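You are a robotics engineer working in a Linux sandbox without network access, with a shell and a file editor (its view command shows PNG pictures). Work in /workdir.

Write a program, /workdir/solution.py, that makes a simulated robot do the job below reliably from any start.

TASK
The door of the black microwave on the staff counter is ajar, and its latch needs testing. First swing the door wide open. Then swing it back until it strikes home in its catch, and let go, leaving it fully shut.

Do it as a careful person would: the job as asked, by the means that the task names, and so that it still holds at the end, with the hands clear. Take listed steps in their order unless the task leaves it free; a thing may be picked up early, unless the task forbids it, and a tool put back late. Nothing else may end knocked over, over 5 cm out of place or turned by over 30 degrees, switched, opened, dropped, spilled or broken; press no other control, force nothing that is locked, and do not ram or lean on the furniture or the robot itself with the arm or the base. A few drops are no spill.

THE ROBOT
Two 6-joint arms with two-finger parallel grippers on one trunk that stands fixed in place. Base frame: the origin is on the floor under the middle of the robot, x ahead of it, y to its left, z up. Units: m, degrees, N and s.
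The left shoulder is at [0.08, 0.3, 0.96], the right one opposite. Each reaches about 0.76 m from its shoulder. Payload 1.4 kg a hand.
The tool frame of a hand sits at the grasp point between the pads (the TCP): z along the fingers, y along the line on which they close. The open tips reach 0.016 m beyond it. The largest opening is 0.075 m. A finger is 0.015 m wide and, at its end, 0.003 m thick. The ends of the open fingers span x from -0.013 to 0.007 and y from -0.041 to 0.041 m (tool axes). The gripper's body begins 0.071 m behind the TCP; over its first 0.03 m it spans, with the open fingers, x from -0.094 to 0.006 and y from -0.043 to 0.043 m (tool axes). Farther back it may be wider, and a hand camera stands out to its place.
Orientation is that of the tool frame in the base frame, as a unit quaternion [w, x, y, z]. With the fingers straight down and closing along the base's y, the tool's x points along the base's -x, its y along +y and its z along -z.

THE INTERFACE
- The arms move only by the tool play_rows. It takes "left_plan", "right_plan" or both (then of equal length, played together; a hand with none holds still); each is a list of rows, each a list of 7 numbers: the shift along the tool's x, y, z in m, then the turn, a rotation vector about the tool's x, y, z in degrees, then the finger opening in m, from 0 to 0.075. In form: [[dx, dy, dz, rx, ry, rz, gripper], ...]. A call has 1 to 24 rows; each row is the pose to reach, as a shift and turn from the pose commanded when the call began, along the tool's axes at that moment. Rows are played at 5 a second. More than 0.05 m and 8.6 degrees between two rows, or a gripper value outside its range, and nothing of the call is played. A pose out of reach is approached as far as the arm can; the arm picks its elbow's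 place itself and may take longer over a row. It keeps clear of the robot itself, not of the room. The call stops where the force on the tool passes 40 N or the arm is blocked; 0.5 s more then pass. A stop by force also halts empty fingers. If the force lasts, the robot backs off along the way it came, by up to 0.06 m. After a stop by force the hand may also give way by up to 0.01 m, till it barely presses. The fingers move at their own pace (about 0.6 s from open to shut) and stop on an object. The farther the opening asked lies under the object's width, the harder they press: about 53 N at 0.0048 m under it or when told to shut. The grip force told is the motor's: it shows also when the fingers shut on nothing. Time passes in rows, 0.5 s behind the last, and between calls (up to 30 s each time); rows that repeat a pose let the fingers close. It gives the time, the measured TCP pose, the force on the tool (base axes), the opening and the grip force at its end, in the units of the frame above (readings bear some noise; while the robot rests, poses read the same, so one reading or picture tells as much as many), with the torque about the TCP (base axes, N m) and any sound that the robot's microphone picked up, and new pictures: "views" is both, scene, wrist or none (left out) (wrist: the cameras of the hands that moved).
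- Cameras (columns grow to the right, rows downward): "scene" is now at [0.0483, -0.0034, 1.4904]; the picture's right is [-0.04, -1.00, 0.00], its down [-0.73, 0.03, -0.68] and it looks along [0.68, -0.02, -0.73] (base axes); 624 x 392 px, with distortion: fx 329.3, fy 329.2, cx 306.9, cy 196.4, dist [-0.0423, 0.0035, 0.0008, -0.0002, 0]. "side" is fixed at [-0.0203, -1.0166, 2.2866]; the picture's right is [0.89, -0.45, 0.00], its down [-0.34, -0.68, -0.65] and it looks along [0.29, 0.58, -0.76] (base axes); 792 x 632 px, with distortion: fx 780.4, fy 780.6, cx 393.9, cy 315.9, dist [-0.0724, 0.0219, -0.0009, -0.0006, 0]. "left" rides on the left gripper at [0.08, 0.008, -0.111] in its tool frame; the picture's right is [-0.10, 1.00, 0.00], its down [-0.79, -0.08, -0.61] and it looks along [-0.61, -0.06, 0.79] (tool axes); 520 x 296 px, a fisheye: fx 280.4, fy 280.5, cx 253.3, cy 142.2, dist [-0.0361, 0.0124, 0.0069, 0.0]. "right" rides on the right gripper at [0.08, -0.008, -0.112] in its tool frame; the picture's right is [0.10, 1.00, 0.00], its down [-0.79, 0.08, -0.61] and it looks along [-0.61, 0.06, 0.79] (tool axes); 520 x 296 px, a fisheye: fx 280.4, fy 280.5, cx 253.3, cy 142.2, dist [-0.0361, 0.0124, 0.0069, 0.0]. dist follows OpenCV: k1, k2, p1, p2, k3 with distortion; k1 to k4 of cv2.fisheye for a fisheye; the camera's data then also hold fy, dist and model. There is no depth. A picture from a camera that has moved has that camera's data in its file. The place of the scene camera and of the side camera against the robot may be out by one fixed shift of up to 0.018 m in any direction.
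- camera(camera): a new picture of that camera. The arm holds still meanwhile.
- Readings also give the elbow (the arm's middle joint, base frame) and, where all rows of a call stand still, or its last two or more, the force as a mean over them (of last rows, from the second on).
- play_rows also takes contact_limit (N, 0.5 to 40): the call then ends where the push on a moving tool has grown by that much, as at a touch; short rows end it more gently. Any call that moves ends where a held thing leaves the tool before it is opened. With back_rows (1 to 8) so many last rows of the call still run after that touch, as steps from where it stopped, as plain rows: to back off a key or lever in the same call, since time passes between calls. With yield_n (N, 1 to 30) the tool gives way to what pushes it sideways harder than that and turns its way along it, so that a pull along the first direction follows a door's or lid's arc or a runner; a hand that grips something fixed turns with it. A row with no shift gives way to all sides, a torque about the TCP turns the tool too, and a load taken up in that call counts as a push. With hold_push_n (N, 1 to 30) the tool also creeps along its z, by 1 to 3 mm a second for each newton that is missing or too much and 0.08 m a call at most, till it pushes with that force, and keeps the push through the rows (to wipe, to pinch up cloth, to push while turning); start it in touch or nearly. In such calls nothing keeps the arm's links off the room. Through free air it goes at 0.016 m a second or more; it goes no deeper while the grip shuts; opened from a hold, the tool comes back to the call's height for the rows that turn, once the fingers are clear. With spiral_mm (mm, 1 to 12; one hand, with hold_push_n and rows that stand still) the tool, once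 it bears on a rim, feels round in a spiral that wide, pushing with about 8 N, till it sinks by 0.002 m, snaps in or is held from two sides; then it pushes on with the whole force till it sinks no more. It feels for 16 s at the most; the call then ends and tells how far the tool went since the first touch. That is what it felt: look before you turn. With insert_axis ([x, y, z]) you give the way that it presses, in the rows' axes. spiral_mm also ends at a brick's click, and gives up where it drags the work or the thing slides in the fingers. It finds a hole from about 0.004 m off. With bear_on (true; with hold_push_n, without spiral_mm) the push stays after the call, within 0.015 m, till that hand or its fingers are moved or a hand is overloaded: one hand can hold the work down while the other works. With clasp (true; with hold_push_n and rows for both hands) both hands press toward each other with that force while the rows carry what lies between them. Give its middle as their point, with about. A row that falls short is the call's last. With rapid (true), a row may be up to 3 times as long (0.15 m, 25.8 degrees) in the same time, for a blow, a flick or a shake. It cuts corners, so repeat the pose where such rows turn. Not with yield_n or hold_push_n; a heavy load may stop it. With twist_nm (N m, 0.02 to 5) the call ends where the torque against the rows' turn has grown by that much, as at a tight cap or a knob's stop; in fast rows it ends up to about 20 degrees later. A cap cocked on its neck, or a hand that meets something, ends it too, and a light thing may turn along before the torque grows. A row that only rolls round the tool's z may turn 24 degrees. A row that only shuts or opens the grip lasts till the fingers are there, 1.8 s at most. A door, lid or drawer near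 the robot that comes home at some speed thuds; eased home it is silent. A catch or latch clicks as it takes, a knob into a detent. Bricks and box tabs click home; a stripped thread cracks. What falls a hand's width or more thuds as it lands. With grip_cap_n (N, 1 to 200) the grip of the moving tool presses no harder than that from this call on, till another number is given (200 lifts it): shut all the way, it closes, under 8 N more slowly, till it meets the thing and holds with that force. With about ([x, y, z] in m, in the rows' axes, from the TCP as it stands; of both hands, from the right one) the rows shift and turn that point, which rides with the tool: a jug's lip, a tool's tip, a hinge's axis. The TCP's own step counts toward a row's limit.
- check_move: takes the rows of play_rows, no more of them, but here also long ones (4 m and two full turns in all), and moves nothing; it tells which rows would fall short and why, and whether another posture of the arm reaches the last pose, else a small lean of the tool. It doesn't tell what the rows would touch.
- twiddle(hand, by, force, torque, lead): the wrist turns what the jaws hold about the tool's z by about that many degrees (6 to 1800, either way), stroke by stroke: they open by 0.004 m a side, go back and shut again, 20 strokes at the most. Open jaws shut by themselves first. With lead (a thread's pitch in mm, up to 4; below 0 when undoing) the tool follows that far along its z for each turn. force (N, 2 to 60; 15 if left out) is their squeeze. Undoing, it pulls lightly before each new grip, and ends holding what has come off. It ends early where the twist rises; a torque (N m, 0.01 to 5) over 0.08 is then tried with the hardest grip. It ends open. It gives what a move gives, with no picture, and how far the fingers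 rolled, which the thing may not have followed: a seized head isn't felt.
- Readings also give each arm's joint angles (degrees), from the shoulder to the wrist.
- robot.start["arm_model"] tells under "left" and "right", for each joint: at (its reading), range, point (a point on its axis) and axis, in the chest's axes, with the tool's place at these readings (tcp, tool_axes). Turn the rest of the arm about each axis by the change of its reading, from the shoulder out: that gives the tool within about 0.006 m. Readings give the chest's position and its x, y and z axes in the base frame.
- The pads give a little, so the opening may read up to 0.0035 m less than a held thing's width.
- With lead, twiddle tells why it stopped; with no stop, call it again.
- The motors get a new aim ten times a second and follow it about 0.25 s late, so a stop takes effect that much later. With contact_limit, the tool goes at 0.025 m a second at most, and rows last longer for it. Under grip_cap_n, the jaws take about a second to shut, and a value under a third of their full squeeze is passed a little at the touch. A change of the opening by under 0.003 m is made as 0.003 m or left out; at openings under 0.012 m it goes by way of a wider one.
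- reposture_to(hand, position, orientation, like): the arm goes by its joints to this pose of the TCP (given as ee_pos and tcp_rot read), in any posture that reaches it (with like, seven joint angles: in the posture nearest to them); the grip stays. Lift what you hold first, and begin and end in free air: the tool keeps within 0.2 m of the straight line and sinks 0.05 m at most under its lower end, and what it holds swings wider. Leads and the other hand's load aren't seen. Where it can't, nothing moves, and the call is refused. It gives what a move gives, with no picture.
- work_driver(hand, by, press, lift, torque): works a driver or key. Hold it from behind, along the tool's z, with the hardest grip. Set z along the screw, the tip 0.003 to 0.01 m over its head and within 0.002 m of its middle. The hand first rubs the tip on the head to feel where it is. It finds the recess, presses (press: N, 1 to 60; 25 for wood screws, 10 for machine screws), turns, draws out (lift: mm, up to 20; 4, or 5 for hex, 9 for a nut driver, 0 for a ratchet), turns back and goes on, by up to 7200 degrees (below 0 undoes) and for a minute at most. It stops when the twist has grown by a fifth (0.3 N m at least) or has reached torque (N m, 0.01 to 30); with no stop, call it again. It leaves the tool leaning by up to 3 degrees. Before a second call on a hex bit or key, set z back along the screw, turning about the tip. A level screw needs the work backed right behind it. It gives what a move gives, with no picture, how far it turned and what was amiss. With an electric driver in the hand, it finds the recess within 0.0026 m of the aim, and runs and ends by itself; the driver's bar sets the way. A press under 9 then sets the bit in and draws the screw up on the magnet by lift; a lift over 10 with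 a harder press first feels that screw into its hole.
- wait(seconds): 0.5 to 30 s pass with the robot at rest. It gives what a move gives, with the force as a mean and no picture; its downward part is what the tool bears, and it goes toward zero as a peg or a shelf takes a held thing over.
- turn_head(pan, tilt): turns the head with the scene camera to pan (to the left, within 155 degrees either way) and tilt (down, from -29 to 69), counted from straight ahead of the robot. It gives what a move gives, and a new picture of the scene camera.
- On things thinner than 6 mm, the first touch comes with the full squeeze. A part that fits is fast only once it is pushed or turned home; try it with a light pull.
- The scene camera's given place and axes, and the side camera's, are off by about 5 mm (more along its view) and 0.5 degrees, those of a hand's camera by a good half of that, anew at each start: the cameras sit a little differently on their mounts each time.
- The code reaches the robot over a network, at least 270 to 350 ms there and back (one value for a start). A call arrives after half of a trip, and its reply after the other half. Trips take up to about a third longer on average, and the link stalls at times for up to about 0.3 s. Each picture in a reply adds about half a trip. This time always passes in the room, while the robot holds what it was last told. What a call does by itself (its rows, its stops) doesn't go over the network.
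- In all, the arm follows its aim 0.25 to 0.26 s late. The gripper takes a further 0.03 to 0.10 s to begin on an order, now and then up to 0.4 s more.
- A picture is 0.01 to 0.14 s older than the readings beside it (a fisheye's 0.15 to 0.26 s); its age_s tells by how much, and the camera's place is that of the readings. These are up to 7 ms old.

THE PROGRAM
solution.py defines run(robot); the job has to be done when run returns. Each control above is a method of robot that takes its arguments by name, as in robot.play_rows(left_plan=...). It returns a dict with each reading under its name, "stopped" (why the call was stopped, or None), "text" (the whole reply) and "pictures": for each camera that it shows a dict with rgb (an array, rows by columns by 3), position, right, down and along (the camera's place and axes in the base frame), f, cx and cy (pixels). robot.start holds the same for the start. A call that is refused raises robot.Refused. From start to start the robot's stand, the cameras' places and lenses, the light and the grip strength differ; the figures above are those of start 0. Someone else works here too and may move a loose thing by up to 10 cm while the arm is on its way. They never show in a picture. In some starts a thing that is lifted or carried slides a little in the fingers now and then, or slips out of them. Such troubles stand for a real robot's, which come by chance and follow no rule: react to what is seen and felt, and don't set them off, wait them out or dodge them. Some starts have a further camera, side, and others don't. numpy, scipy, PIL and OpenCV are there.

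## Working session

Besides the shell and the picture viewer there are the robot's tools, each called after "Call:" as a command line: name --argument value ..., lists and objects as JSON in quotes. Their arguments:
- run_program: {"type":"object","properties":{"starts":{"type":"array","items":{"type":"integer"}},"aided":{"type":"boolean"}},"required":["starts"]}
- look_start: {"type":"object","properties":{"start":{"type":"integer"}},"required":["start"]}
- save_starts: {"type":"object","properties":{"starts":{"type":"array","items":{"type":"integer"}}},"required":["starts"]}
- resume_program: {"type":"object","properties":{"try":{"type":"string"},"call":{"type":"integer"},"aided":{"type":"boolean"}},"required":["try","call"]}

Start 0 reads:
t: 0.0
left_ee_pos: [0.3985, 0.2992, 0.8847]
left_tcp_rot: [0.004, 0.006, 1.0, 0.003]
left_contact_force: [-0.6, -0.5, 0.6]
left_torque: [0.03, -0.02, -0.01]
left_finger_gap: 0.075
left_grip_force: 0.1
left_joint angles: [0.3, 26.7, 0.0, 93.3, 59.5, 90.3, -0.3]
left_elbow: [0.199, 0.2989, 1.1961]
right_ee_pos: [0.3067, -0.2997, 0.8841]
right_tcp_rot: [0.003, -0.004, 1.0, -0.003]
right_contact_force: [0.1, 0.1, -0.3]
right_torque: [-0.01, 0.0, 0.0]
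right_finger_gap: 0.075
right_grip_force: 0.1
right_joint angles: [0.3, 8.0, 0.0, 118.3, 53.4, 90.3, -0.2]
right_elbow: [0.1171, -0.3, 1.2209]
chest position: [-0.0, 0.0001, 0.96]
chest axes: [[1.0, 0.0, 0.0], [0.0, 1.0, 0.0], [0.0, 0.0, 1.0]]
head pan, tilt: [-2.0, 47.0]
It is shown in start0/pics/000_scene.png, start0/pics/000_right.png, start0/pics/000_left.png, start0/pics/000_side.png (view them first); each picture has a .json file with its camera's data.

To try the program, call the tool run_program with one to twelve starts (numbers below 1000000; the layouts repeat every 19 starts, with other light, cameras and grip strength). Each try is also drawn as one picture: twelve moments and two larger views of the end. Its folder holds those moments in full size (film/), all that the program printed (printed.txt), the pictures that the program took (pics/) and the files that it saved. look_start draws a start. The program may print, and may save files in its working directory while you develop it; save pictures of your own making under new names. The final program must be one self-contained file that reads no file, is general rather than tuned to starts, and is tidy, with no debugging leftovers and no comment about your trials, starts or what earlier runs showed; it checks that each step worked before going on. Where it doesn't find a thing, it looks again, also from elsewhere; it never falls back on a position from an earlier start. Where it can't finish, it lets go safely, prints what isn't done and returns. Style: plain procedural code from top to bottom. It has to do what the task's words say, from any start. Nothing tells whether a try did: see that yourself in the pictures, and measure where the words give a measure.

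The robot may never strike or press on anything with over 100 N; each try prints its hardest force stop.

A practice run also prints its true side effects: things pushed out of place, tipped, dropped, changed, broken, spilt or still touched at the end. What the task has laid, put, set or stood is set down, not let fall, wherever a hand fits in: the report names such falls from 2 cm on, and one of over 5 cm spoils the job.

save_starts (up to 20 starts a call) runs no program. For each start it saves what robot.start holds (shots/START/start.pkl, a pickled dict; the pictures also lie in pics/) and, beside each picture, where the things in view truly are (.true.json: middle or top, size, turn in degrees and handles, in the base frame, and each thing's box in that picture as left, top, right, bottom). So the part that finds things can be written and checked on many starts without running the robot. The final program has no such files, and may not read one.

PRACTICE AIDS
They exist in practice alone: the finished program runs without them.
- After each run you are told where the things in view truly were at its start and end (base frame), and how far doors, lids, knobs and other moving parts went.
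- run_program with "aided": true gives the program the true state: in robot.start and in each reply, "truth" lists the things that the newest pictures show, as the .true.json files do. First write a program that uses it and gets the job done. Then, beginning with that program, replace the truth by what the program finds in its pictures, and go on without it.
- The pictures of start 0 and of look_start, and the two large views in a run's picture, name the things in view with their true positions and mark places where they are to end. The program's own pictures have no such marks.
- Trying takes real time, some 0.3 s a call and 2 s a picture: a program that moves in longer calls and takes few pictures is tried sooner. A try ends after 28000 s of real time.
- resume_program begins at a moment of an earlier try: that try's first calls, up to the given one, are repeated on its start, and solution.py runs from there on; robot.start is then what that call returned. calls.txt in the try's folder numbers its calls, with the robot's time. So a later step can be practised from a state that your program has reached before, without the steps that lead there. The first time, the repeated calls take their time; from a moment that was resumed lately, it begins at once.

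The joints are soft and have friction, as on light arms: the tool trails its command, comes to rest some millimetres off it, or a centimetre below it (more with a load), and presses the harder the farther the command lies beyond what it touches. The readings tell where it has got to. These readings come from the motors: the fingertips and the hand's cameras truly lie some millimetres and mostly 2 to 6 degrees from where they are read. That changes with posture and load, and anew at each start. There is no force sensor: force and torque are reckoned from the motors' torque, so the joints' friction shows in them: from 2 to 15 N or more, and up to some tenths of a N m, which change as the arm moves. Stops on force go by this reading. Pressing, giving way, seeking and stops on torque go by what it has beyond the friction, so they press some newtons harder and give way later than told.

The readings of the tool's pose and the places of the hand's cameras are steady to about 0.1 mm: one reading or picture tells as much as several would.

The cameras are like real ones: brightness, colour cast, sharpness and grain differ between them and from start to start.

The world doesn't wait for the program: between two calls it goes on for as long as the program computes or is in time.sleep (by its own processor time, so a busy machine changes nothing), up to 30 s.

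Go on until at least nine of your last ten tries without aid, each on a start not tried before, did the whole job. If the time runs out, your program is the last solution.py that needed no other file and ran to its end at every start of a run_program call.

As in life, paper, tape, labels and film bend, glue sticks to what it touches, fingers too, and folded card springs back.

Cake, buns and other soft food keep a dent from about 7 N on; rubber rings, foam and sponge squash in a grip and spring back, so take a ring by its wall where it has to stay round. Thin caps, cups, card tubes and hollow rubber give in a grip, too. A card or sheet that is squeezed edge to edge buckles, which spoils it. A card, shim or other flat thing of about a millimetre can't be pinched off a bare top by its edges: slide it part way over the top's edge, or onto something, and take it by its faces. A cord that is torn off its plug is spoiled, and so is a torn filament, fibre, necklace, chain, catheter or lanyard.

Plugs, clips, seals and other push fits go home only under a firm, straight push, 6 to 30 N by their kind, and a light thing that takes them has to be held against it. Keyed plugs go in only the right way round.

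```bash
cd /workdir; ls -laR . | head -50; for f in start0/pics/*.json; do echo $f; cat $f; echo; done; nproc; free -g; python3 -c "import cv2,scipy,numpy;print(cv2.__version__,scipy.__version__,numpy.__version__)"
```

```text
.:
total 16
drwxr-xr-x  4 agent agent 4096 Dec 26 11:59 .
drwxr-xr-x 22 root  root  4096 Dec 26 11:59 ..
drwxr-xr-x  2 agent agent 4096 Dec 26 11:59 pics
drwxr-xr-x  3 agent agent 4096 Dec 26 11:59 start0

./pics:
total 8
drwxr-xr-x 2 agent agent 4096 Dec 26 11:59 .
drwxr-xr-x 4 agent agent 4096 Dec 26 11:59 ..

./start0:
total 12
drwxr-xr-x 3 agent agent 4096 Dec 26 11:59 .
drwxr-xr-x 4 agent agent 4096 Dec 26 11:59 ..
drwxr-xr-x 2 agent agent 4096 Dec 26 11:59 pics

./start0/pics:
total 1520
drwxr-xr-x 2 agent agent   4096 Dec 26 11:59 .
drwxr-xr-x 3 agent agent   4096 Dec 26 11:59 ..
-rw-r--r-- 1 agent agent    272 Jan  1  1970 000_left.json
-rw-r--r-- 1 agent agent 198416 Jan  1  1970 000_left.png
-rw-r--r-- 1 agent agent    271 Jan  1  1970 000_right.json
-rw-r--r-- 1 agent agent 242375 Jan  1  1970 000_right.png
-rw-r--r-- 1 agent agent    278 Jan  1  1970 000_scene.json
-rw-r--r-- 1 agent agent 373570 Jan  1  1970 000_scene.png
-rw-r--r-- 1 agent agent    278 Jan  1  1970 000_side.json
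-rw-r--r-- 1 agent agent 706234 Jan  1  1970 000_side.png
start0/pics/000_left.json
{"position": [0.3177, 0.3063, 0.9958], "right": [0.1075, 0.9942, 0.0054], "down": [0.7817, -0.0879, 0.6175], "along": [0.6145, -0.0622, -0.7865], "f": 280.4, "cx": 253.3, "cy": 142.2, "fy": 280.5, "dist": [-0.0361, 0.0124, 0.0069, 0.0], "model": "fisheye", "age_s": 0.203}
start0/pics/000_right.json
{"position": [0.226, -0.3083, 0.9963], "right": [-0.1081, 0.9941, -0.005], "down": [0.7832, 0.0883, 0.6155], "along": [0.6123, 0.0627, -0.7881], "f": 280.4, "cx": 253.3, "cy": 142.2, "fy": 280.5, "dist": [-0.0361, 0.0124, 0.0069, 0.0], "model": "fisheye", "age_s": 0.176}
start0/pics/000_scene.json
{"position": [0.0483, -0.0034, 1.4904], "right": [-0.0352, -0.9994, 0.0], "down": [-0.7312, 0.0258, -0.6817], "along": [0.6813, -0.024, -0.7316], "f": 329.3, "cx": 306.9, "cy": 196.4, "fy": 329.2, "dist": [-0.0423, 0.0035, 0.0008, -0.0002, 0], "model": "radial", "age_s": 0.032}
start0/pics/000_side.json
{"position": [-0.0203, -1.0166, 2.2866], "right": [0.8933, -0.4494, 0.0], "down": [-0.343, -0.6819, -0.646], "along": [0.2903, 0.5771, -0.7634], "f": 780.4, "cx": 393.9, "cy": 315.9, "fy": 780.6, "dist": [-0.0724, 0.0219, -0.0009, -0.0006, 0], "model": "radial", "age_s": 0.036}
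2
               total        used        free      shared  buff/cache   available
Mem:               3           0           3           0           0           3
Swap:              0           0           0
4.12.0 1.16.1 2.3.5
```

View /workdir/start0/pics/000_scene.png

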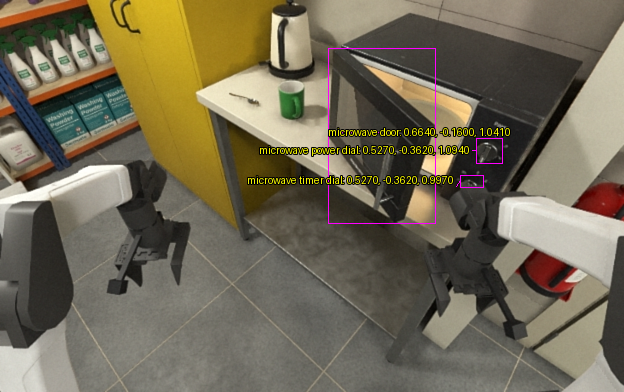

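View /workdir/start0/pics/000_side.png

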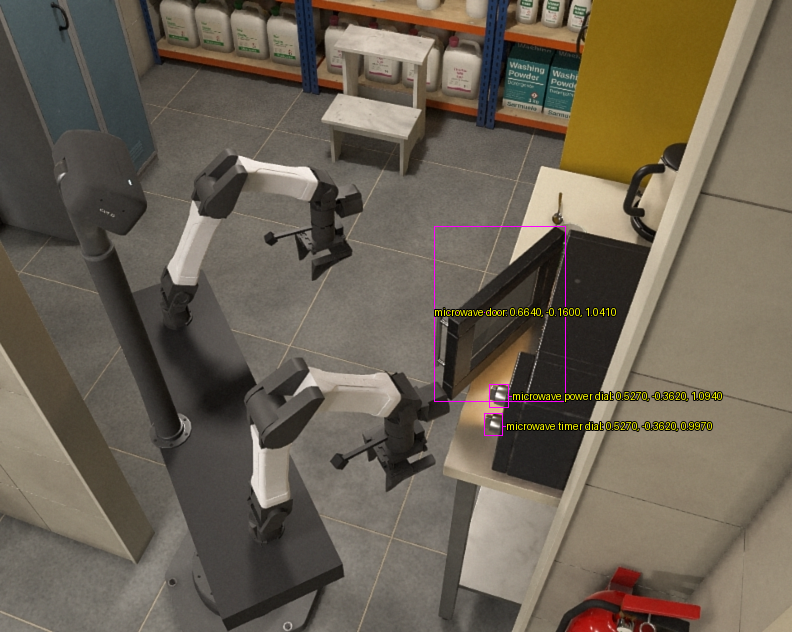

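View /workdir/start0/pics/000_left.png

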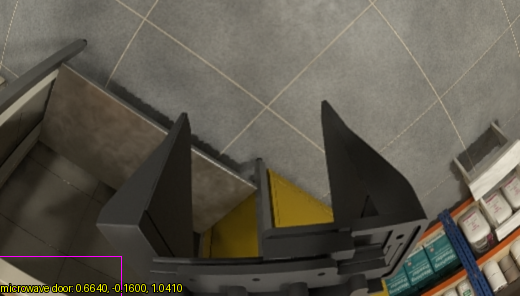

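View /workdir/start0/pics/000_right.png

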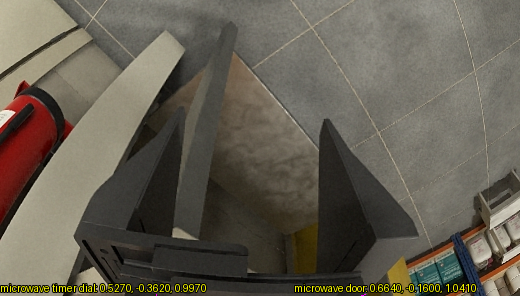

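Call:
save_starts --starts '[0,1,2,3,4,5,6,7,8,9,10,11,12,13,14,15,16,17,18]'

```text
shots/0: start.pkl, pics/000_scene.true.json, pics/000_right.true.json, pics/000_left.true.json, pics/000_side.true.json
shots/1: start.pkl, pics/000_scene.true.json, pics/000_right.true.json, pics/000_left.true.json, pics/000_side.true.json
shots/2: start.pkl, pics/000_scene.true.json, pics/000_right.true.json, pics/000_left.true.json, pics/000_side.true.json
shots/3: start.pkl, pics/000_scene.true.json, pics/000_right.true.json, pics/000_left.true.json, pics/000_side.true.json
shots/4: start.pkl, pics/000_scene.true.json, pics/000_right.true.json, pics/000_left.true.json, pics/000_side.true.json
shots/5: start.pkl, pics/000_scene.true.json, pics/000_right.true.json, pics/000_left.true.json, pics/000_side.true.json
shots/6: start.pkl, pics/000_scene.true.json, pics/000_right.true.json, pics/000_left.true.json, pics/000_side.true.json
shots/7: start.pkl, pics/000_scene.true.json, pics/000_right.true.json, pics/000_left.true.json, pics/000_side.true.json
shots/8: start.pkl, pics/000_scene.true.json, pics/000_right.true.json, pics/000_left.true.json, pics/000_side.true.json
shots/9: start.pkl, pics/000_scene.true.json, pics/000_right.true.json, pics/000_left.true.json, pics/000_side.true.json
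shots/10: start.pkl, pics/000_scene.true.json, pics/000_right.true.json, pics/000_left.true.json, pics/000_side.true.json
shots/11: start.pkl, pics/000_scene.true.json, pics/000_right.true.json, pics/000_left.true.json, pics/000_side.true.json
shots/12: start.pkl, pics/000_scene.true.json, pics/000_right.true.json, pics/000_left.true.json, pics/000_side.true.json
shots/13: start.pkl, pics/000_scene.true.json, pics/000_right.true.json, pics/000_left.true.json, pics/000_side.true.json
shots/14: start.pkl, pics/000_scene.true.json, pics/000_right.true.json, pics/000_left.true.json, pics/000_side.true.json
shots/15: start.pkl, pics/000_scene.true.json, pics/000_right.true.json, pics/000_left.true.json, pics/000_side.true.json
shots/16: start.pkl, pics/000_scene.true.json, pics/000_right.true.json, pics/000_left.true.json, pics/000_side.true.json
shots/17: start.pkl, pics/000_scene.true.json, pics/000_right.true.json, pics/000_left.true.json, pics/000_side.true.json
shots/18: start.pkl, pics/000_scene.true.json, pics/000_right.true.json, pics/000_left.true.json, pics/000_side.true.json
```

```bash
cd /workdir; ls shots/0 shots/0/pics; cat shots/0/pics/000_scene.true.json; echo; cat shots/0/pics/000_side.true.json; echo; python3 -c "
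import pickle,pprint
s=pickle.load(open('shots/0/start.pkl','rb'))
for k,v in s.items():
    if k=='pictures':
        for c,p in v.items(): print(c,{a:(b if a!='rgb' else b.shape) for a,b in p.items()})
    else: print(k,':',v)
"
```

```text
shots/0:
pics
start.pkl

shots/0/pics:
000_left.json
000_left.png
000_left.true.json
000_right.json
000_right.png
000_right.true.json
000_scene.json
000_scene.png
000_scene.true.json
000_side.json
000_side.png
000_side.true.json
{"time_s": 0.0, "things": [{"name": "microwave door", "centre": [0.664, -0.16, 1.041], "handles": [[0.509, -0.16, 1.041]], "moves": "turns", "axis": [0.0, 0.0, -1.0], "pivot": [0.82, -0.088, 1.035], "now": 25.0, "shut_open": [0.0, 100.0], "box": [328, 48, 435, 223]}, {"name": "microwave timer dial", "centre": [0.527, -0.362, 0.997], "handles": [[0.527, -0.362, 0.997]], "moves": "turns", "axis": [0.71, -0.71, 0.0], "pivot": [0.536, -0.372, 0.997], "now": -0.0, "shut_open": [0.0, 300.0], "box": [460, 175, 483, 187]}, {"name": "microwave power dial", "centre": [0.527, -0.362, 1.094], "handles": [[0.527, -0.362, 1.094]], "moves": "turns", "axis": [0.71, -0.71, 0.0], "pivot": [0.536, -0.372, 1.094], "now": 180.0, "shut_open": [0.0, 180.0], "box": [476, 138, 502, 163]}]}
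{"time_s": 0.0, "things": [{"name": "microwave door", "centre": [0.664, -0.16, 1.041], "handles": [[0.509, -0.16, 1.041]], "moves": "turns", "axis": [0.0, 0.0, -1.0], "pivot": [0.82, -0.088, 1.035], "now": 25.0, "shut_open": [0.0, 100.0], "box": [434, 226, 565, 401]}, {"name": "microwave timer dial", "centre": [0.527, -0.362, 0.997], "handles": [[0.527, -0.362, 0.997]], "moves": "turns", "axis": [0.71, -0.71, 0.0], "pivot": [0.536, -0.372, 0.997], "now": -0.0, "shut_open": [0.0, 300.0], "box": [484, 413, 502, 435]}, {"name": "microwave power dial", "centre": [0.527, -0.362, 1.094], "handles": [[0.527, -0.362, 1.094]], "moves": "turns", "axis": [0.71, -0.71, 0.0], "pivot": [0.536, -0.372, 1.094], "now": 180.0, "shut_open": [0.0, 180.0], "box": [489, 384, 508, 407]}]}
stopped : None
text : t: 0.0
left_ee_pos: [0.3985, 0.2992, 0.8847]
left_tcp_rot: [0.004, 0.006, 1.0, 0.003]
left_contact_force: [-0.6, -0.5, 0.6]
left_torque: [0.03, -0.02, -0.01]
left_finger_gap: 0.075
left_grip_force: 0.1
left_joint angles: [0.3, 26.7, 0.0, 93.3, 59.5, 90.3, -0.3]
left_elbow: [0.199, 0.2989, 1.1961]
right_ee_pos: [0.3067, -0.2997, 0.8841]
right_tcp_rot: [0.003, -0.004, 1.0, -0.003]
right_contact_force: [0.1, 0.1, -0.3]
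right_torque: [-0.01, 0.0, 0.0]
right_finger_gap: 0.075
right_grip_force: 0.1
right_joint angles: [0.3, 8.0, 0.0, 118.3, 53.4, 90.3, -0.2]
right_elbow: [0.1171, -0.3, 1.2209]
chest position: [-0.0, 0.0001, 0.96]
chest axes: [[1.0, 0.0, 0.0], [0.0, 1.0, 0.0], [0.0, 0.0, 1.0]]
head pan, tilt: [-2.0, 47.0]
t : 0.0
left_ee_pos : [0.3985, 0.2992, 0.8847]
left_tcp_rot : [0.004, 0.006, 1.0, 0.003]
left_contact_force : [-0.6, -0.5, 0.6]
left_torque : [0.03, -0.02, -0.01]
left_finger_gap : 0.075
left_grip_force : 0.1
left_joint angles : [0.3, 26.7, 0.0, 93.3, 59.5, 90.3, -0.3]
left_elbow : [0.199, 0.2989, 1.1961]
right_ee_pos : [0.3067, -0.2997, 0.8841]
right_tcp_rot : [0.003, -0.004, 1.0, -0.003]
right_contact_force : [0.1, 0.1, -0.3]
right_torque : [-0.01, 0.0, 0.0]
right_finger_gap : 0.075
right_grip_force : 0.1
right_joint angles : [0.3, 8.0, 0.0, 118.3, 53.4, 90.3, -0.2]
right_elbow : [0.1171, -0.3, 1.2209]
chest position : [-0.0, 0.0001, 0.96]
chest axes : [[1.0, 0.0, 0.0], [0.0, 1.0, 0.0], [0.0, 0.0, 1.0]]
head pan, tilt : [-2.0, 47.0]
scene {'position': array([ 0.0483, -0.0034,  1.4904]), 'right': array([-0.0352, -0.9994,  0.    ]), 'down': array([-0.7312,  0.0258, -0.6817]), 'along': array([ 0.6813, -0.024 , -0.7316]), 'f': 329.3, 'cx': 306.9, 'cy': 196.4, 'fy': 329.2, 'dist': array([-0.0423,  0.0035,  0.0008, -0.0002,  0.    ]), 'model': 'radial', 'age_s': 0.032, 'rgb': (392, 624, 3)}
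right {'position': array([ 0.226 , -0.3083,  0.9963]), 'right': array([-0.1081,  0.9941, -0.005 ]), 'down': array([0.7832, 0.0883, 0.6155]), 'along': array([ 0.6123,  0.0627, -0.7881]), 'f': 280.4, 'cx': 253.3, 'cy': 142.2, 'fy': 280.5, 'dist': array([-0.0361,  0.0124,  0.0069,  0.    ]), 'model': 'fisheye', 'age_s': 0.176, 'rgb': (296, 520, 3)}
left {'position': array([0.3177, 0.3063, 0.9958]), 'right': array([0.1075, 0.9942, 0.0054]), 'down': array([ 0.7817, -0.0879,  0.6175]), 'along': array([ 0.6145, -0.0622, -0.7865]), 'f': 280.4, 'cx': 253.3, 'cy': 142.2, 'fy': 280.5, 'dist': array([-0.0361,  0.0124,  0.0069,  0.    ]), 'model': 'fisheye', 'age_s': 0.203, 'rgb': (296, 520, 3)}
side {'position': array([-0.0203, -1.0166,  2.2866]), 'right': array([ 0.8933, -0.4494,  0.    ]), 'down': array([-0.343 , -0.6819, -0.646 ]), 'along': array([ 0.2903,  0.5771, -0.7634]), 'f': 780.4, 'cx': 393.9, 'cy': 315.9, 'fy': 780.6, 'dist': array([-0.0724,  0.0219, -0.0009, -0.0006,  0.    ]), 'model': 'radial', 'age_s': 0.036, 'rgb': (632, 792, 3)}
arm_model : {'left': {'at': [0.32, 26.71, 0.0, 93.32, 59.54, 90.25, -0.34], 'range': [[-148.0, 173.0], [-88.0, 118.0], [0.0, 0.0], [2.0, 175.0], [-88.0, 88.0], [2.0, 178.0], [-118.0, 118.0]], 'point': [[0.06, 0.3, -0.0409], [0.08, 0.2999, 0.0], [0.08, 0.2999, 0.0], [0.1986, 0.2992, 0.2358], [0.4408, 0.2978, 0.1652], [0.4808, 0.2976, 0.0915], [0.4416, 0.298, 0.0559]], 'axis': [[0.0, 0.0, -1.0], [0.0056, 1.0, 0.0], [0.0, 0.0, 0.0], [0.0056, 1.0, 0.0], [0.0056, 1.0, 0.0], [1.0, -0.0056, 0.0075], [-0.0075, -0.0044, 1.0]], 'slides': [False, False, False, False, False, False, False], 'tcp': [0.3986, 0.2991, -0.0754], 'tool_axes': [[-0.9999, 0.0116, -0.0074], [0.0116, 0.9999, 0.0045], [0.0075, 0.0044, -1.0]]}, 'right': {'at': [0.33, 7.98, 0.0, 118.33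, 53.42, 90.26, -0.2], 'range': [[-148.0, 173.0], [-88.0, 118.0], [0.0, 0.0], [2.0, 175.0], [-88.0, 88.0], [2.0, 178.0], [-118.0, 118.0]], 'point': [[0.06, -0.3, -0.0409], [0.08, -0.2999, 0.0], [0.08, -0.2999, 0.0], [0.1167, -0.2996, 0.2614], [0.3496, -0.2983, 0.1647], [0.3895, -0.2981, 0.0909], [0.3501, -0.2985, 0.0554]], 'axis': [[0.0, 0.0, 1.0], [-0.0058, 1.0, 0.0], [0.0, 0.0, 0.0], [-0.0058, 1.0, 0.0], [-0.0058, 1.0, 0.0], [-1.0, -0.0058, -0.0046], [0.0047, -0.0046, -1.0]], 'slides': [False, False, False, False, False, False, False], 'tcp': [0.3067, -0.2995, -0.0758], 'tool_axes': [[-0.9999, -0.0093, -0.0046], [-0.0093, 0.9999, -0.0046], [0.0047, -0.0046, -1.0]]}}
```

```bash
cd /workdir; python3 -c "
import pickle,json,numpy as np,cv2
ims=[]
for i in range(19):
    s=pickle.load(open(f'shots/{i}/start.pkl','rb'))
    im=s['pictures']['scene']['rgb'][:,:,::-1].copy()
    print(i,im.shape,list(s['pictures']),s['left_ee_pos'],s['right_ee_pos'],s.get('head pan, tilt'))
    print('   ',open(f'shots/{i}/pics/000_scene.true.json').read().replace('\n','').replace('  ',''))
    im=cv2.resize(im,(624,392))
    cv2.putText(im,str(i),(5,25),0,0.9,(0,255,255),2)
    ims.append(im)
while len(ims)%9: ims.append(np.zeros_like(ims[0]))
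for k in range(3):
    g=np.vstack([np.hstack(ims[k*9+r*3:k*9+r*3+3]) for r in range(3)])
    cv2.imwrite(f'/tmp/g{k}.png',g)
"
```

```text
0 (392, 624, 3) ['scene', 'right', 'left', 'side'] [0.3985, 0.2992, 0.8847] [0.3067, -0.2997, 0.8841] [-2.0, 47.0]
    {"time_s": 0.0, "things": [{"name": "microwave door", "centre": [0.664, -0.16, 1.041], "handles": [[0.509, -0.16, 1.041]], "moves": "turns", "axis": [0.0, 0.0, -1.0], "pivot": [0.82, -0.088, 1.035], "now": 25.0, "shut_open": [0.0, 100.0], "box": [328, 48, 435, 223]}, {"name": "microwave timer dial", "centre": [0.527, -0.362, 0.997], "handles": [[0.527, -0.362, 0.997]], "moves": "turns", "axis": [0.71, -0.71, 0.0], "pivot": [0.536, -0.372, 0.997], "now": -0.0, "shut_open": [0.0, 300.0], "box": [460, 175, 483, 187]}, {"name": "microwave power dial", "centre": [0.527, -0.362, 1.094], "handles": [[0.527, -0.362, 1.094]], "moves": "turns", "axis": [0.71, -0.71, 0.0], "pivot": [0.536, -0.372, 1.094], "now": 180.0, "shut_open": [0.0, 180.0], "box": [476, 138, 502, 163]}]}
1 (392, 624, 3) ['scene', 'right', 'left', 'side'] [0.3982, 0.2971, 0.8856] [0.3063, -0.3004, 0.8846] [9.1, 40.5]
    {"time_s": 0.0, "things": [{"name": "microwave door", "centre": [0.699, -0.054, 1.041], "handles": [[0.545, -0.054, 1.041]], "moves": "turns", "axis": [0.0, 0.0, -1.0], "pivot": [0.856, 0.018, 1.035], "now": 25.0, "shut_open": [0.0, 100.0], "box": [338, 110, 405, 250]}, {"name": "microwave timer dial", "centre": [0.562, -0.256, 0.997], "handles": [[0.562, -0.256, 0.997]], "moves": "turns", "axis": [0.71, -0.71, 0.0], "pivot": [0.572, -0.266, 0.997], "now": -0.0, "shut_open": [0.0, 300.0], "box": [433, 218, 451, 237]}, {"name": "microwave power dial", "centre": [0.562, -0.256, 1.094], "handles": [[0.562, -0.256, 1.094]], "moves": "turns", "axis":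 [0.71, -0.71, 0.0], "pivot": [0.572, -0.266, 1.094], "now": 180.0, "shut_open": [0.0, 180.0], "box": [445, 189, 466, 209]}]}
2 (392, 624, 3) ['scene', 'right', 'left', 'side'] [0.3946, 0.3009, 0.8912] [0.3068, -0.3004, 0.8847] [0.3, 42.1]
    {"time_s": 0.0, "things": [{"name": "microwave door", "centre": [0.664, -0.089, 1.041], "handles": [[0.509, -0.09, 1.041]], "moves": "turns", "axis": [0.0, 0.0, -1.0], "pivot": [0.82, -0.017, 1.035], "now": 25.0, "shut_open": [0.0, 100.0], "box": [316, 79, 411, 262]}, {"name": "microwave timer dial", "centre": [0.527, -0.291, 0.997], "handles": [[0.527, -0.291, 0.997]], "moves": "turns", "axis": [0.71, -0.71, 0.0], "pivot": [0.536, -0.301, 0.997], "now": -0.0, "shut_open": [0.0, 300.0], "box": [448, 213, 471, 237]}, {"name": "microwave power dial", "centre": [0.527, -0.291, 1.094], "handles": [[0.527, -0.291, 1.094]], "moves": "turns", "axis": [0.71, -0.71, 0.0], "pivot": [0.536, -0.301, 1.094], "now": 180.0, "shut_open": [0.0, 180.0], "box": [462, 175, 488, 202]}]}
3 (392, 624, 3) ['scene', 'right', 'left', 'side'] [0.3951, 0.2991, 0.8885] [0.3062, -0.3001, 0.8846] [-2.9, 46.2]
    {"time_s": 0.0, "things": [{"name": "microwave door", "centre": [0.664, -0.16, 1.041], "handles": [[0.509, -0.16, 1.041]], "moves": "turns", "axis": [0.0, 0.0, -1.0], "pivot": [0.82, -0.088, 1.035], "now": 25.0, "shut_open": [0.0, 100.0], "box": [321, 70, 414, 225]}, {"name": "microwave timer dial", "centre": [0.527, -0.362, 0.997], "handles": [[0.527, -0.362, 0.997]], "moves": "turns", "axis": [0.71, -0.71, 0.0], "pivot": [0.536, -0.372, 0.997], "now": -0.0, "shut_open": [0.0, 300.0], "box": [437, 183, 456, 197]}, {"name": "microwave power dial", "centre": [0.527, -0.362, 1.094], "handles": [[0.527, -0.362, 1.094]], "moves": "turns", "axis": [0.71, -0.71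, 0.0], "pivot": [0.536, -0.372, 1.094], "now": 180.0, "shut_open": [0.0, 180.0], "box": [451, 150, 473, 173]}]}
4 (392, 624, 3) ['scene', 'right', 'left', 'side'] [0.398, 0.3012, 0.8849] [0.3063, -0.3009, 0.8845] [-1.9, 49.7]
    {"time_s": 0.0, "things": [{"name": "microwave door", "centre": [0.699, -0.054, 1.041], "handles": [[0.545, -0.054, 1.041]], "moves": "turns", "axis": [0.0, 0.0, -1.0], "pivot": [0.856, 0.018, 1.035], "now": 25.0, "shut_open": [0.0, 100.0], "box": [291, 18, 372, 192]}, {"name": "microwave timer dial", "centre": [0.562, -0.256, 0.997], "handles": [[0.562, -0.256, 0.997]], "moves": "turns", "axis": [0.71, -0.71, 0.0], "pivot": [0.572, -0.266, 0.997], "now": -0.0, "shut_open": [0.0, 300.0], "box": [410, 146, 430, 167]}, {"name": "microwave power dial", "centre": [0.562, -0.256, 1.094], "handles": [[0.562, -0.256, 1.094]], "moves": "turns", "axis": [0.71, -0.71, 0.0], "pivot": [0.572, -0.266, 1.094], "now": 180.0, "shut_open": [0.0, 180.0], "box": [421, 107, 445, 132]}]}
5 (392, 624, 3) ['scene', 'right', 'left', 'side'] [0.3977, 0.2999, 0.8857] [0.3069, -0.3002, 0.8846] [-8.2, 50.3]
    {"time_s": 0.0, "things": [{"name": "microwave door", "centre": [0.664, -0.089, 1.041], "handles": [[0.509, -0.09, 1.041]], "moves": "turns", "axis": [0.0, 0.0, -1.0], "pivot": [0.82, -0.017, 1.035], "now": 25.0, "shut_open": [0.0, 100.0], "box": [261, 32, 348, 195]}, {"name": "microwave timer dial", "centre": [0.527, -0.291, 0.997], "handles": [[0.527, -0.291, 0.997]], "moves": "turns", "axis": [0.71, -0.71, 0.0], "pivot": [0.536, -0.301, 0.997], "now": -0.0, "shut_open": [0.0, 300.0], "box": [385, 145, 404, 166]}, {"name": "microwave power dial", "centre": [0.527, -0.291, 1.094], "handles": [[0.527, -0.291, 1.094]], "moves": "turns", "axis": [0.71, -0.71, 0.0], "pivot":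 [0.536, -0.301, 1.094], "now": 180.0, "shut_open": [0.0, 180.0], "box": [393, 110, 415, 133]}]}
6 (392, 624, 3) ['scene', 'right', 'left', 'side'] [0.3968, 0.3023, 0.8857] [0.306, -0.3024, 0.8845] [-21.2, 38.9]
    {"time_s": 0.0, "things": [{"name": "microwave door", "centre": [0.664, -0.16, 1.041], "handles": [[0.509, -0.16, 1.041]], "moves": "turns", "axis": [0.0, 0.0, -1.0], "pivot": [0.82, -0.088, 1.035], "now": 25.0, "shut_open": [0.0, 100.0], "box": [222, 116, 319, 259]}, {"name": "microwave timer dial", "centre": [0.527, -0.362, 0.997], "handles": [[0.527, -0.362, 0.997]], "moves": "turns", "axis": [0.71, -0.71, 0.0], "pivot": [0.536, -0.372, 0.997], "now": -0.0, "shut_open": [0.0, 300.0], "box": [356, 203, 372, 216]}, {"name": "microwave power dial", "centre": [0.527, -0.362, 1.094], "handles": [[0.527, -0.362, 1.094]], "moves": "turns", "axis": [0.71, -0.71, 0.0], "pivot": [0.536, -0.372, 1.094], "now": 180.0, "shut_open": [0.0, 180.0], "box": [359, 170, 378, 192]}]}
7 (392, 624, 3) ['scene', 'right', 'left', 'side'] [0.3943, 0.2997, 0.889] [0.3056, -0.3013, 0.8843] [0.0, 43.9]
    {"time_s": 0.0, "things": [{"name": "microwave door", "centre": [0.699, -0.054, 1.041], "handles": [[0.545, -0.054, 1.041]], "moves": "turns", "axis": [0.0, 0.0, -1.0], "pivot": [0.856, 0.018, 1.035], "now": 25.0, "shut_open": [0.0, 100.0], "box": [297, 57, 378, 230]}, {"name": "microwave timer dial", "centre": [0.562, -0.256, 0.997], "handles": [[0.562, -0.256, 0.997]], "moves": "turns", "axis": [0.71, -0.71, 0.0], "pivot": [0.572, -0.266, 0.997], "now": -0.0, "shut_open": [0.0, 300.0], "box": [417, 184, 438, 206]}, {"name": "microwave power dial", "centre": [0.562, -0.256, 1.094], "handles": [[0.562, -0.256, 1.094]], "moves": "turns", "axis": [0.71, -0.71, 0.0], "pivot": [0.572, -0.266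, 1.094], "now": 180.0, "shut_open": [0.0, 180.0], "box": [428, 146, 452, 171]}]}
8 (392, 624, 3) ['scene', 'right', 'left', 'side'] [0.3965, 0.2998, 0.8855] [0.3073, -0.3009, 0.8849] [7.5, 39.7]
    {"time_s": 0.0, "things": [{"name": "microwave door", "centre": [0.664, -0.089, 1.041], "handles": [[0.509, -0.09, 1.041]], "moves": "turns", "axis": [0.0, 0.0, -1.0], "pivot": [0.82, -0.017, 1.035], "now": 25.0, "shut_open": [0.0, 100.0], "box": [346, 112, 427, 272]}, {"name": "microwave timer dial", "centre": [0.527, -0.291, 0.997], "handles": [[0.527, -0.291, 0.997]], "moves": "turns", "axis": [0.71, -0.71, 0.0], "pivot": [0.536, -0.301, 0.997], "now": -0.0, "shut_open": [0.0, 300.0], "box": [457, 236, 478, 257]}, {"name": "microwave power dial", "centre": [0.527, -0.291, 1.094], "handles": [[0.527, -0.291, 1.094]], "moves": "turns", "axis": [0.71, -0.71, 0.0], "pivot": [0.536, -0.301, 1.094], "now": 180.0, "shut_open": [0.0, 180.0], "box": [471, 203, 495, 226]}]}
9 (392, 624, 3) ['scene', 'right', 'left', 'side'] [0.3973, 0.3009, 0.8851] [0.3061, -0.2982, 0.8846] [-25.7, 50.1]
    {"time_s": 0.0, "things": [{"name": "microwave door", "centre": [0.664, -0.16, 1.041], "handles": [[0.509, -0.16, 1.041]], "moves": "turns", "axis": [0.0, 0.0, -1.0], "pivot": [0.82, -0.088, 1.035], "now": 25.0, "shut_open": [0.0, 100.0], "box": [182, 39, 294, 188]}, {"name": "microwave timer dial", "centre": [0.527, -0.362, 0.997], "handles": [[0.527, -0.362, 0.997]], "moves": "turns", "axis": [0.71, -0.71, 0.0], "pivot": [0.536, -0.372, 0.997], "now": -0.0, "shut_open": [0.0, 300.0], "box": [329, 129, 346, 140]}, {"name": "microwave power dial", "centre": [0.527, -0.362, 1.094], "handles": [[0.527, -0.362, 1.094]], "moves": "turns", "axis": [0.71, -0.71, 0.0], "pivot": [0.536, -0.372, 1.094],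 "now": 180.0, "shut_open": [0.0, 180.0], "box": [333, 94, 351, 117]}]}
10 (392, 624, 3) ['scene', 'right', 'left', 'side'] [0.3978, 0.3021, 0.8859] [0.3075, -0.3013, 0.8847] [-2.9, 35.2]
    {"time_s": 0.0, "things": [{"name": "microwave door", "centre": [0.699, -0.054, 1.041], "handles": [[0.545, -0.054, 1.041]], "moves": "turns", "axis": [0.0, 0.0, -1.0], "pivot": [0.856, 0.018, 1.035], "now": 25.0, "shut_open": [0.0, 100.0], "box": [284, 128, 357, 288]}, {"name": "microwave timer dial", "centre": [0.562, -0.256, 0.997], "handles": [[0.562, -0.256, 0.997]], "moves": "turns", "axis": [0.71, -0.71, 0.0], "pivot": [0.572, -0.266, 0.997], "now": -0.0, "shut_open": [0.0, 300.0], "box": [398, 241, 418, 263]}, {"name": "microwave power dial", "centre": [0.562, -0.256, 1.094], "handles": [[0.562, -0.256, 1.094]], "moves": "turns", "axis": [0.71, -0.71, 0.0], "pivot": [0.572, -0.266, 1.094], "now": 180.0, "shut_open": [0.0, 180.0], "box": [405, 207, 427, 230]}]}
11 (392, 624, 3) ['scene', 'right', 'left', 'side'] [0.3996, 0.2996, 0.8848] [0.3053, -0.3008, 0.8842] [-7.0, 42.8]
    {"time_s": 0.0, "things": [{"name": "microwave door", "centre": [0.664, -0.089, 1.041], "handles": [[0.509, -0.09, 1.041]], "moves": "turns", "axis": [0.0, 0.0, -1.0], "pivot": [0.82, -0.017, 1.035], "now": 25.0, "shut_open": [0.0, 100.0], "box": [266, 79, 358, 253]}, {"name": "microwave timer dial", "centre": [0.527, -0.291, 0.997], "handles": [[0.527, -0.291, 0.997]], "moves": "turns", "axis": [0.71, -0.71, 0.0], "pivot": [0.536, -0.301, 0.997], "now": -0.0, "shut_open": [0.0, 300.0], "box": [398, 201, 419, 224]}, {"name": "microwave power dial", "centre": [0.527, -0.291, 1.094], "handles": [[0.527, -0.291, 1.094]], "moves": "turns", "axis": [0.71, -0.71, 0.0], "pivot": [0.536, -0.301, 1.094], "now":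 180.0, "shut_open": [0.0, 180.0], "box": [407, 164, 431, 189]}]}
12 (392, 624, 3) ['scene', 'right', 'left', 'side'] [0.3939, 0.303, 0.8878] [0.3064, -0.3006, 0.8847] [-10.2, 38.0]
    {"time_s": 0.0, "things": [{"name": "microwave door", "centre": [0.664, -0.089, 1.041], "handles": [[0.509, -0.09, 1.041]], "moves": "turns", "axis": [0.0, 0.0, -1.0], "pivot": [0.82, -0.017, 1.035], "now": 25.0, "shut_open": [0.0, 100.0], "box": [257, 120, 336, 267]}, {"name": "microwave timer dial", "centre": [0.527, -0.291, 0.997], "handles": [[0.527, -0.291, 0.997]], "moves": "turns", "axis": [0.71, -0.71, 0.0], "pivot": [0.536, -0.301, 0.997], "now": -0.0, "shut_open": [0.0, 300.0], "box": [373, 218, 391, 238]}, {"name": "microwave power dial", "centre": [0.527, -0.291, 1.094], "handles": [[0.527, -0.291, 1.094]], "moves": "turns", "axis": [0.71, -0.71, 0.0], "pivot": [0.536, -0.301, 1.094], "now": 180.0, "shut_open": [0.0, 180.0], "box": [379, 187, 399, 208]}]}
13 (392, 624, 3) ['scene', 'right', 'left', 'side'] [0.3975, 0.2999, 0.8854] [0.3055, -0.3004, 0.8847] [-0.2, 49.0]
    {"time_s": 0.0, "things": [{"name": "microwave door", "centre": [0.664, -0.089, 1.041], "handles": [[0.509, -0.09, 1.041]], "moves": "turns", "axis": [0.0, 0.0, -1.0], "pivot": [0.82, -0.017, 1.035], "now": 25.0, "shut_open": [0.0, 100.0], "box": [311, 45, 397, 216]}, {"name": "microwave timer dial", "centre": [0.527, -0.291, 0.997], "handles": [[0.527, -0.291, 0.997]], "moves": "turns", "axis": [0.71, -0.71, 0.0], "pivot": [0.536, -0.301, 0.997], "now": -0.0, "shut_open": [0.0, 300.0], "box": [428, 173, 449, 195]}, {"name": "microwave power dial", "centre": [0.527, -0.291, 1.094], "handles": [[0.527, -0.291, 1.094]], "moves": "turns", "axis": [0.71, -0.71, 0.0], "pivot": [0.536, -0.301, 1.094], "now": 180.0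, "shut_open": [0.0, 180.0], "box": [442, 138, 466, 162]}]}
14 (392, 624, 3) ['scene', 'right', 'left', 'side'] [0.3943, 0.3007, 0.8898] [0.3051, -0.3012, 0.8842] [-9.2, 48.8]
    {"time_s": 0.0, "things": [{"name": "microwave door", "centre": [0.664, -0.089, 1.041], "handles": [[0.509, -0.09, 1.041]], "moves": "turns", "axis": [0.0, 0.0, -1.0], "pivot": [0.82, -0.017, 1.035], "now": 25.0, "shut_open": [0.0, 100.0], "box": [249, 36, 341, 208]}, {"name": "microwave timer dial", "centre": [0.527, -0.291, 0.997], "handles": [[0.527, -0.291, 0.997]], "moves": "turns", "axis": [0.71, -0.71, 0.0], "pivot": [0.536, -0.301, 0.997], "now": -0.0, "shut_open": [0.0, 300.0], "box": [382, 155, 402, 178]}, {"name": "microwave power dial", "centre": [0.527, -0.291, 1.094], "handles": [[0.527, -0.291, 1.094]], "moves": "turns", "axis": [0.71, -0.71, 0.0], "pivot": [0.536, -0.301, 1.094], "now": 180.0, "shut_open": [0.0, 180.0], "box": [391, 118, 414, 142]}]}
15 (392, 624, 3) ['scene', 'right', 'left', 'side'] [0.3974, 0.303, 0.8854] [0.3063, -0.3003, 0.8844] [-17.9, 47.3]
    {"time_s": 0.0, "things": [{"name": "microwave door", "centre": [0.664, -0.089, 1.041], "handles": [[0.509, -0.09, 1.041]], "moves": "turns", "axis": [0.0, 0.0, -1.0], "pivot": [0.82, -0.017, 1.035], "now": 25.0, "shut_open": [0.0, 100.0], "box": [214, 78, 299, 216]}, {"name": "microwave timer dial", "centre": [0.527, -0.291, 0.997], "handles": [[0.527, -0.291, 0.997]], "moves": "turns", "axis": [0.71, -0.71, 0.0], "pivot": [0.536, -0.301, 0.997], "now": -0.0, "shut_open": [0.0, 300.0], "box": [335, 166, 351, 185]}, {"name": "microwave power dial", "centre": [0.527, -0.291, 1.094], "handles": [[0.527, -0.291, 1.094]], "moves": "turns", "axis": [0.71, -0.71, 0.0], "pivot": [0.536, -0.301, 1.094], "now": 180.0, "shut_open":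 [0.0, 180.0], "box": [338, 136, 356, 157]}]}
16 (392, 624, 3) ['scene', 'right', 'left', 'side'] [0.3968, 0.3031, 0.8863] [0.307, -0.2999, 0.8848] [2.3, 52.0]
    {"time_s": 0.0, "things": [{"name": "microwave door", "centre": [0.664, -0.089, 1.041], "handles": [[0.509, -0.09, 1.041]], "moves": "turns", "axis": [0.0, 0.0, -1.0], "pivot": [0.82, -0.017, 1.035], "now": 25.0, "shut_open": [0.0, 100.0], "box": [325, 25, 412, 193]}, {"name": "microwave timer dial", "centre": [0.527, -0.291, 0.997], "handles": [[0.527, -0.291, 0.997]], "moves": "turns", "axis": [0.71, -0.71, 0.0], "pivot": [0.536, -0.301, 0.997], "now": -0.0, "shut_open": [0.0, 300.0], "box": [439, 152, 459, 172]}, {"name": "microwave power dial", "centre": [0.527, -0.291, 1.094], "handles": [[0.527, -0.291, 1.094]], "moves": "turns", "axis": [0.71, -0.71, 0.0], "pivot": [0.536, -0.301, 1.094], "now": 180.0, "shut_open": [0.0, 180.0], "box": [454, 117, 478, 140]}]}
17 (392, 624, 3) ['scene', 'right', 'left', 'side'] [0.3971, 0.2998, 0.8855] [0.3045, -0.3016, 0.884] [-5.5, 48.2]
    {"time_s": 0.0, "things": [{"name": "microwave door", "centre": [0.664, -0.089, 1.041], "handles": [[0.509, -0.09, 1.041]], "moves": "turns", "axis": [0.0, 0.0, -1.0], "pivot": [0.82, -0.017, 1.035], "now": 25.0, "shut_open": [0.0, 100.0], "box": [280, 56, 360, 211]}, {"name": "microwave timer dial", "centre": [0.527, -0.291, 0.997], "handles": [[0.527, -0.291, 0.997]], "moves": "turns", "axis": [0.71, -0.71, 0.0], "pivot": [0.536, -0.301, 0.997], "now": -0.0, "shut_open": [0.0, 300.0], "box": [394, 166, 413, 186]}, {"name": "microwave power dial", "centre": [0.527, -0.291, 1.094], "handles": [[0.527, -0.291, 1.094]], "moves": "turns", "axis": [0.71, -0.71, 0.0], "pivot": [0.536, -0.301, 1.094], "now": 180.0, "shut_open": [0.0, 180.0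], "box": [404, 132, 424, 155]}]}
18 (392, 624, 3) ['scene', 'right', 'left', 'side'] [0.3977, 0.3005, 0.8865] [0.3083, -0.3002, 0.885] [0.7, 47.4]
    {"time_s": 0.0, "things": [{"name": "microwave door", "centre": [0.664, -0.089, 1.041], "handles": [[0.509, -0.09, 1.041]], "moves": "turns", "axis": [0.0, 0.0, -1.0], "pivot": [0.82, -0.017, 1.035], "now": 25.0, "shut_open": [0.0, 100.0], "box": [313, 70, 386, 218]}, {"name": "microwave timer dial", "centre": [0.527, -0.291, 0.997], "handles": [[0.527, -0.291, 0.997]], "moves": "turns", "axis": [0.71, -0.71, 0.0], "pivot": [0.536, -0.301, 0.997], "now": -0.0, "shut_open": [0.0, 300.0], "box": [414, 181, 433, 199]}, {"name": "microwave power dial", "centre": [0.527, -0.291, 1.094], "handles": [[0.527, -0.291, 1.094]], "moves": "turns", "axis": [0.71, -0.71, 0.0], "pivot": [0.536, -0.301, 1.094], "now": 180.0, "shut_open": [0.0, 180.0], "box": [426, 149, 448, 170]}]}
```

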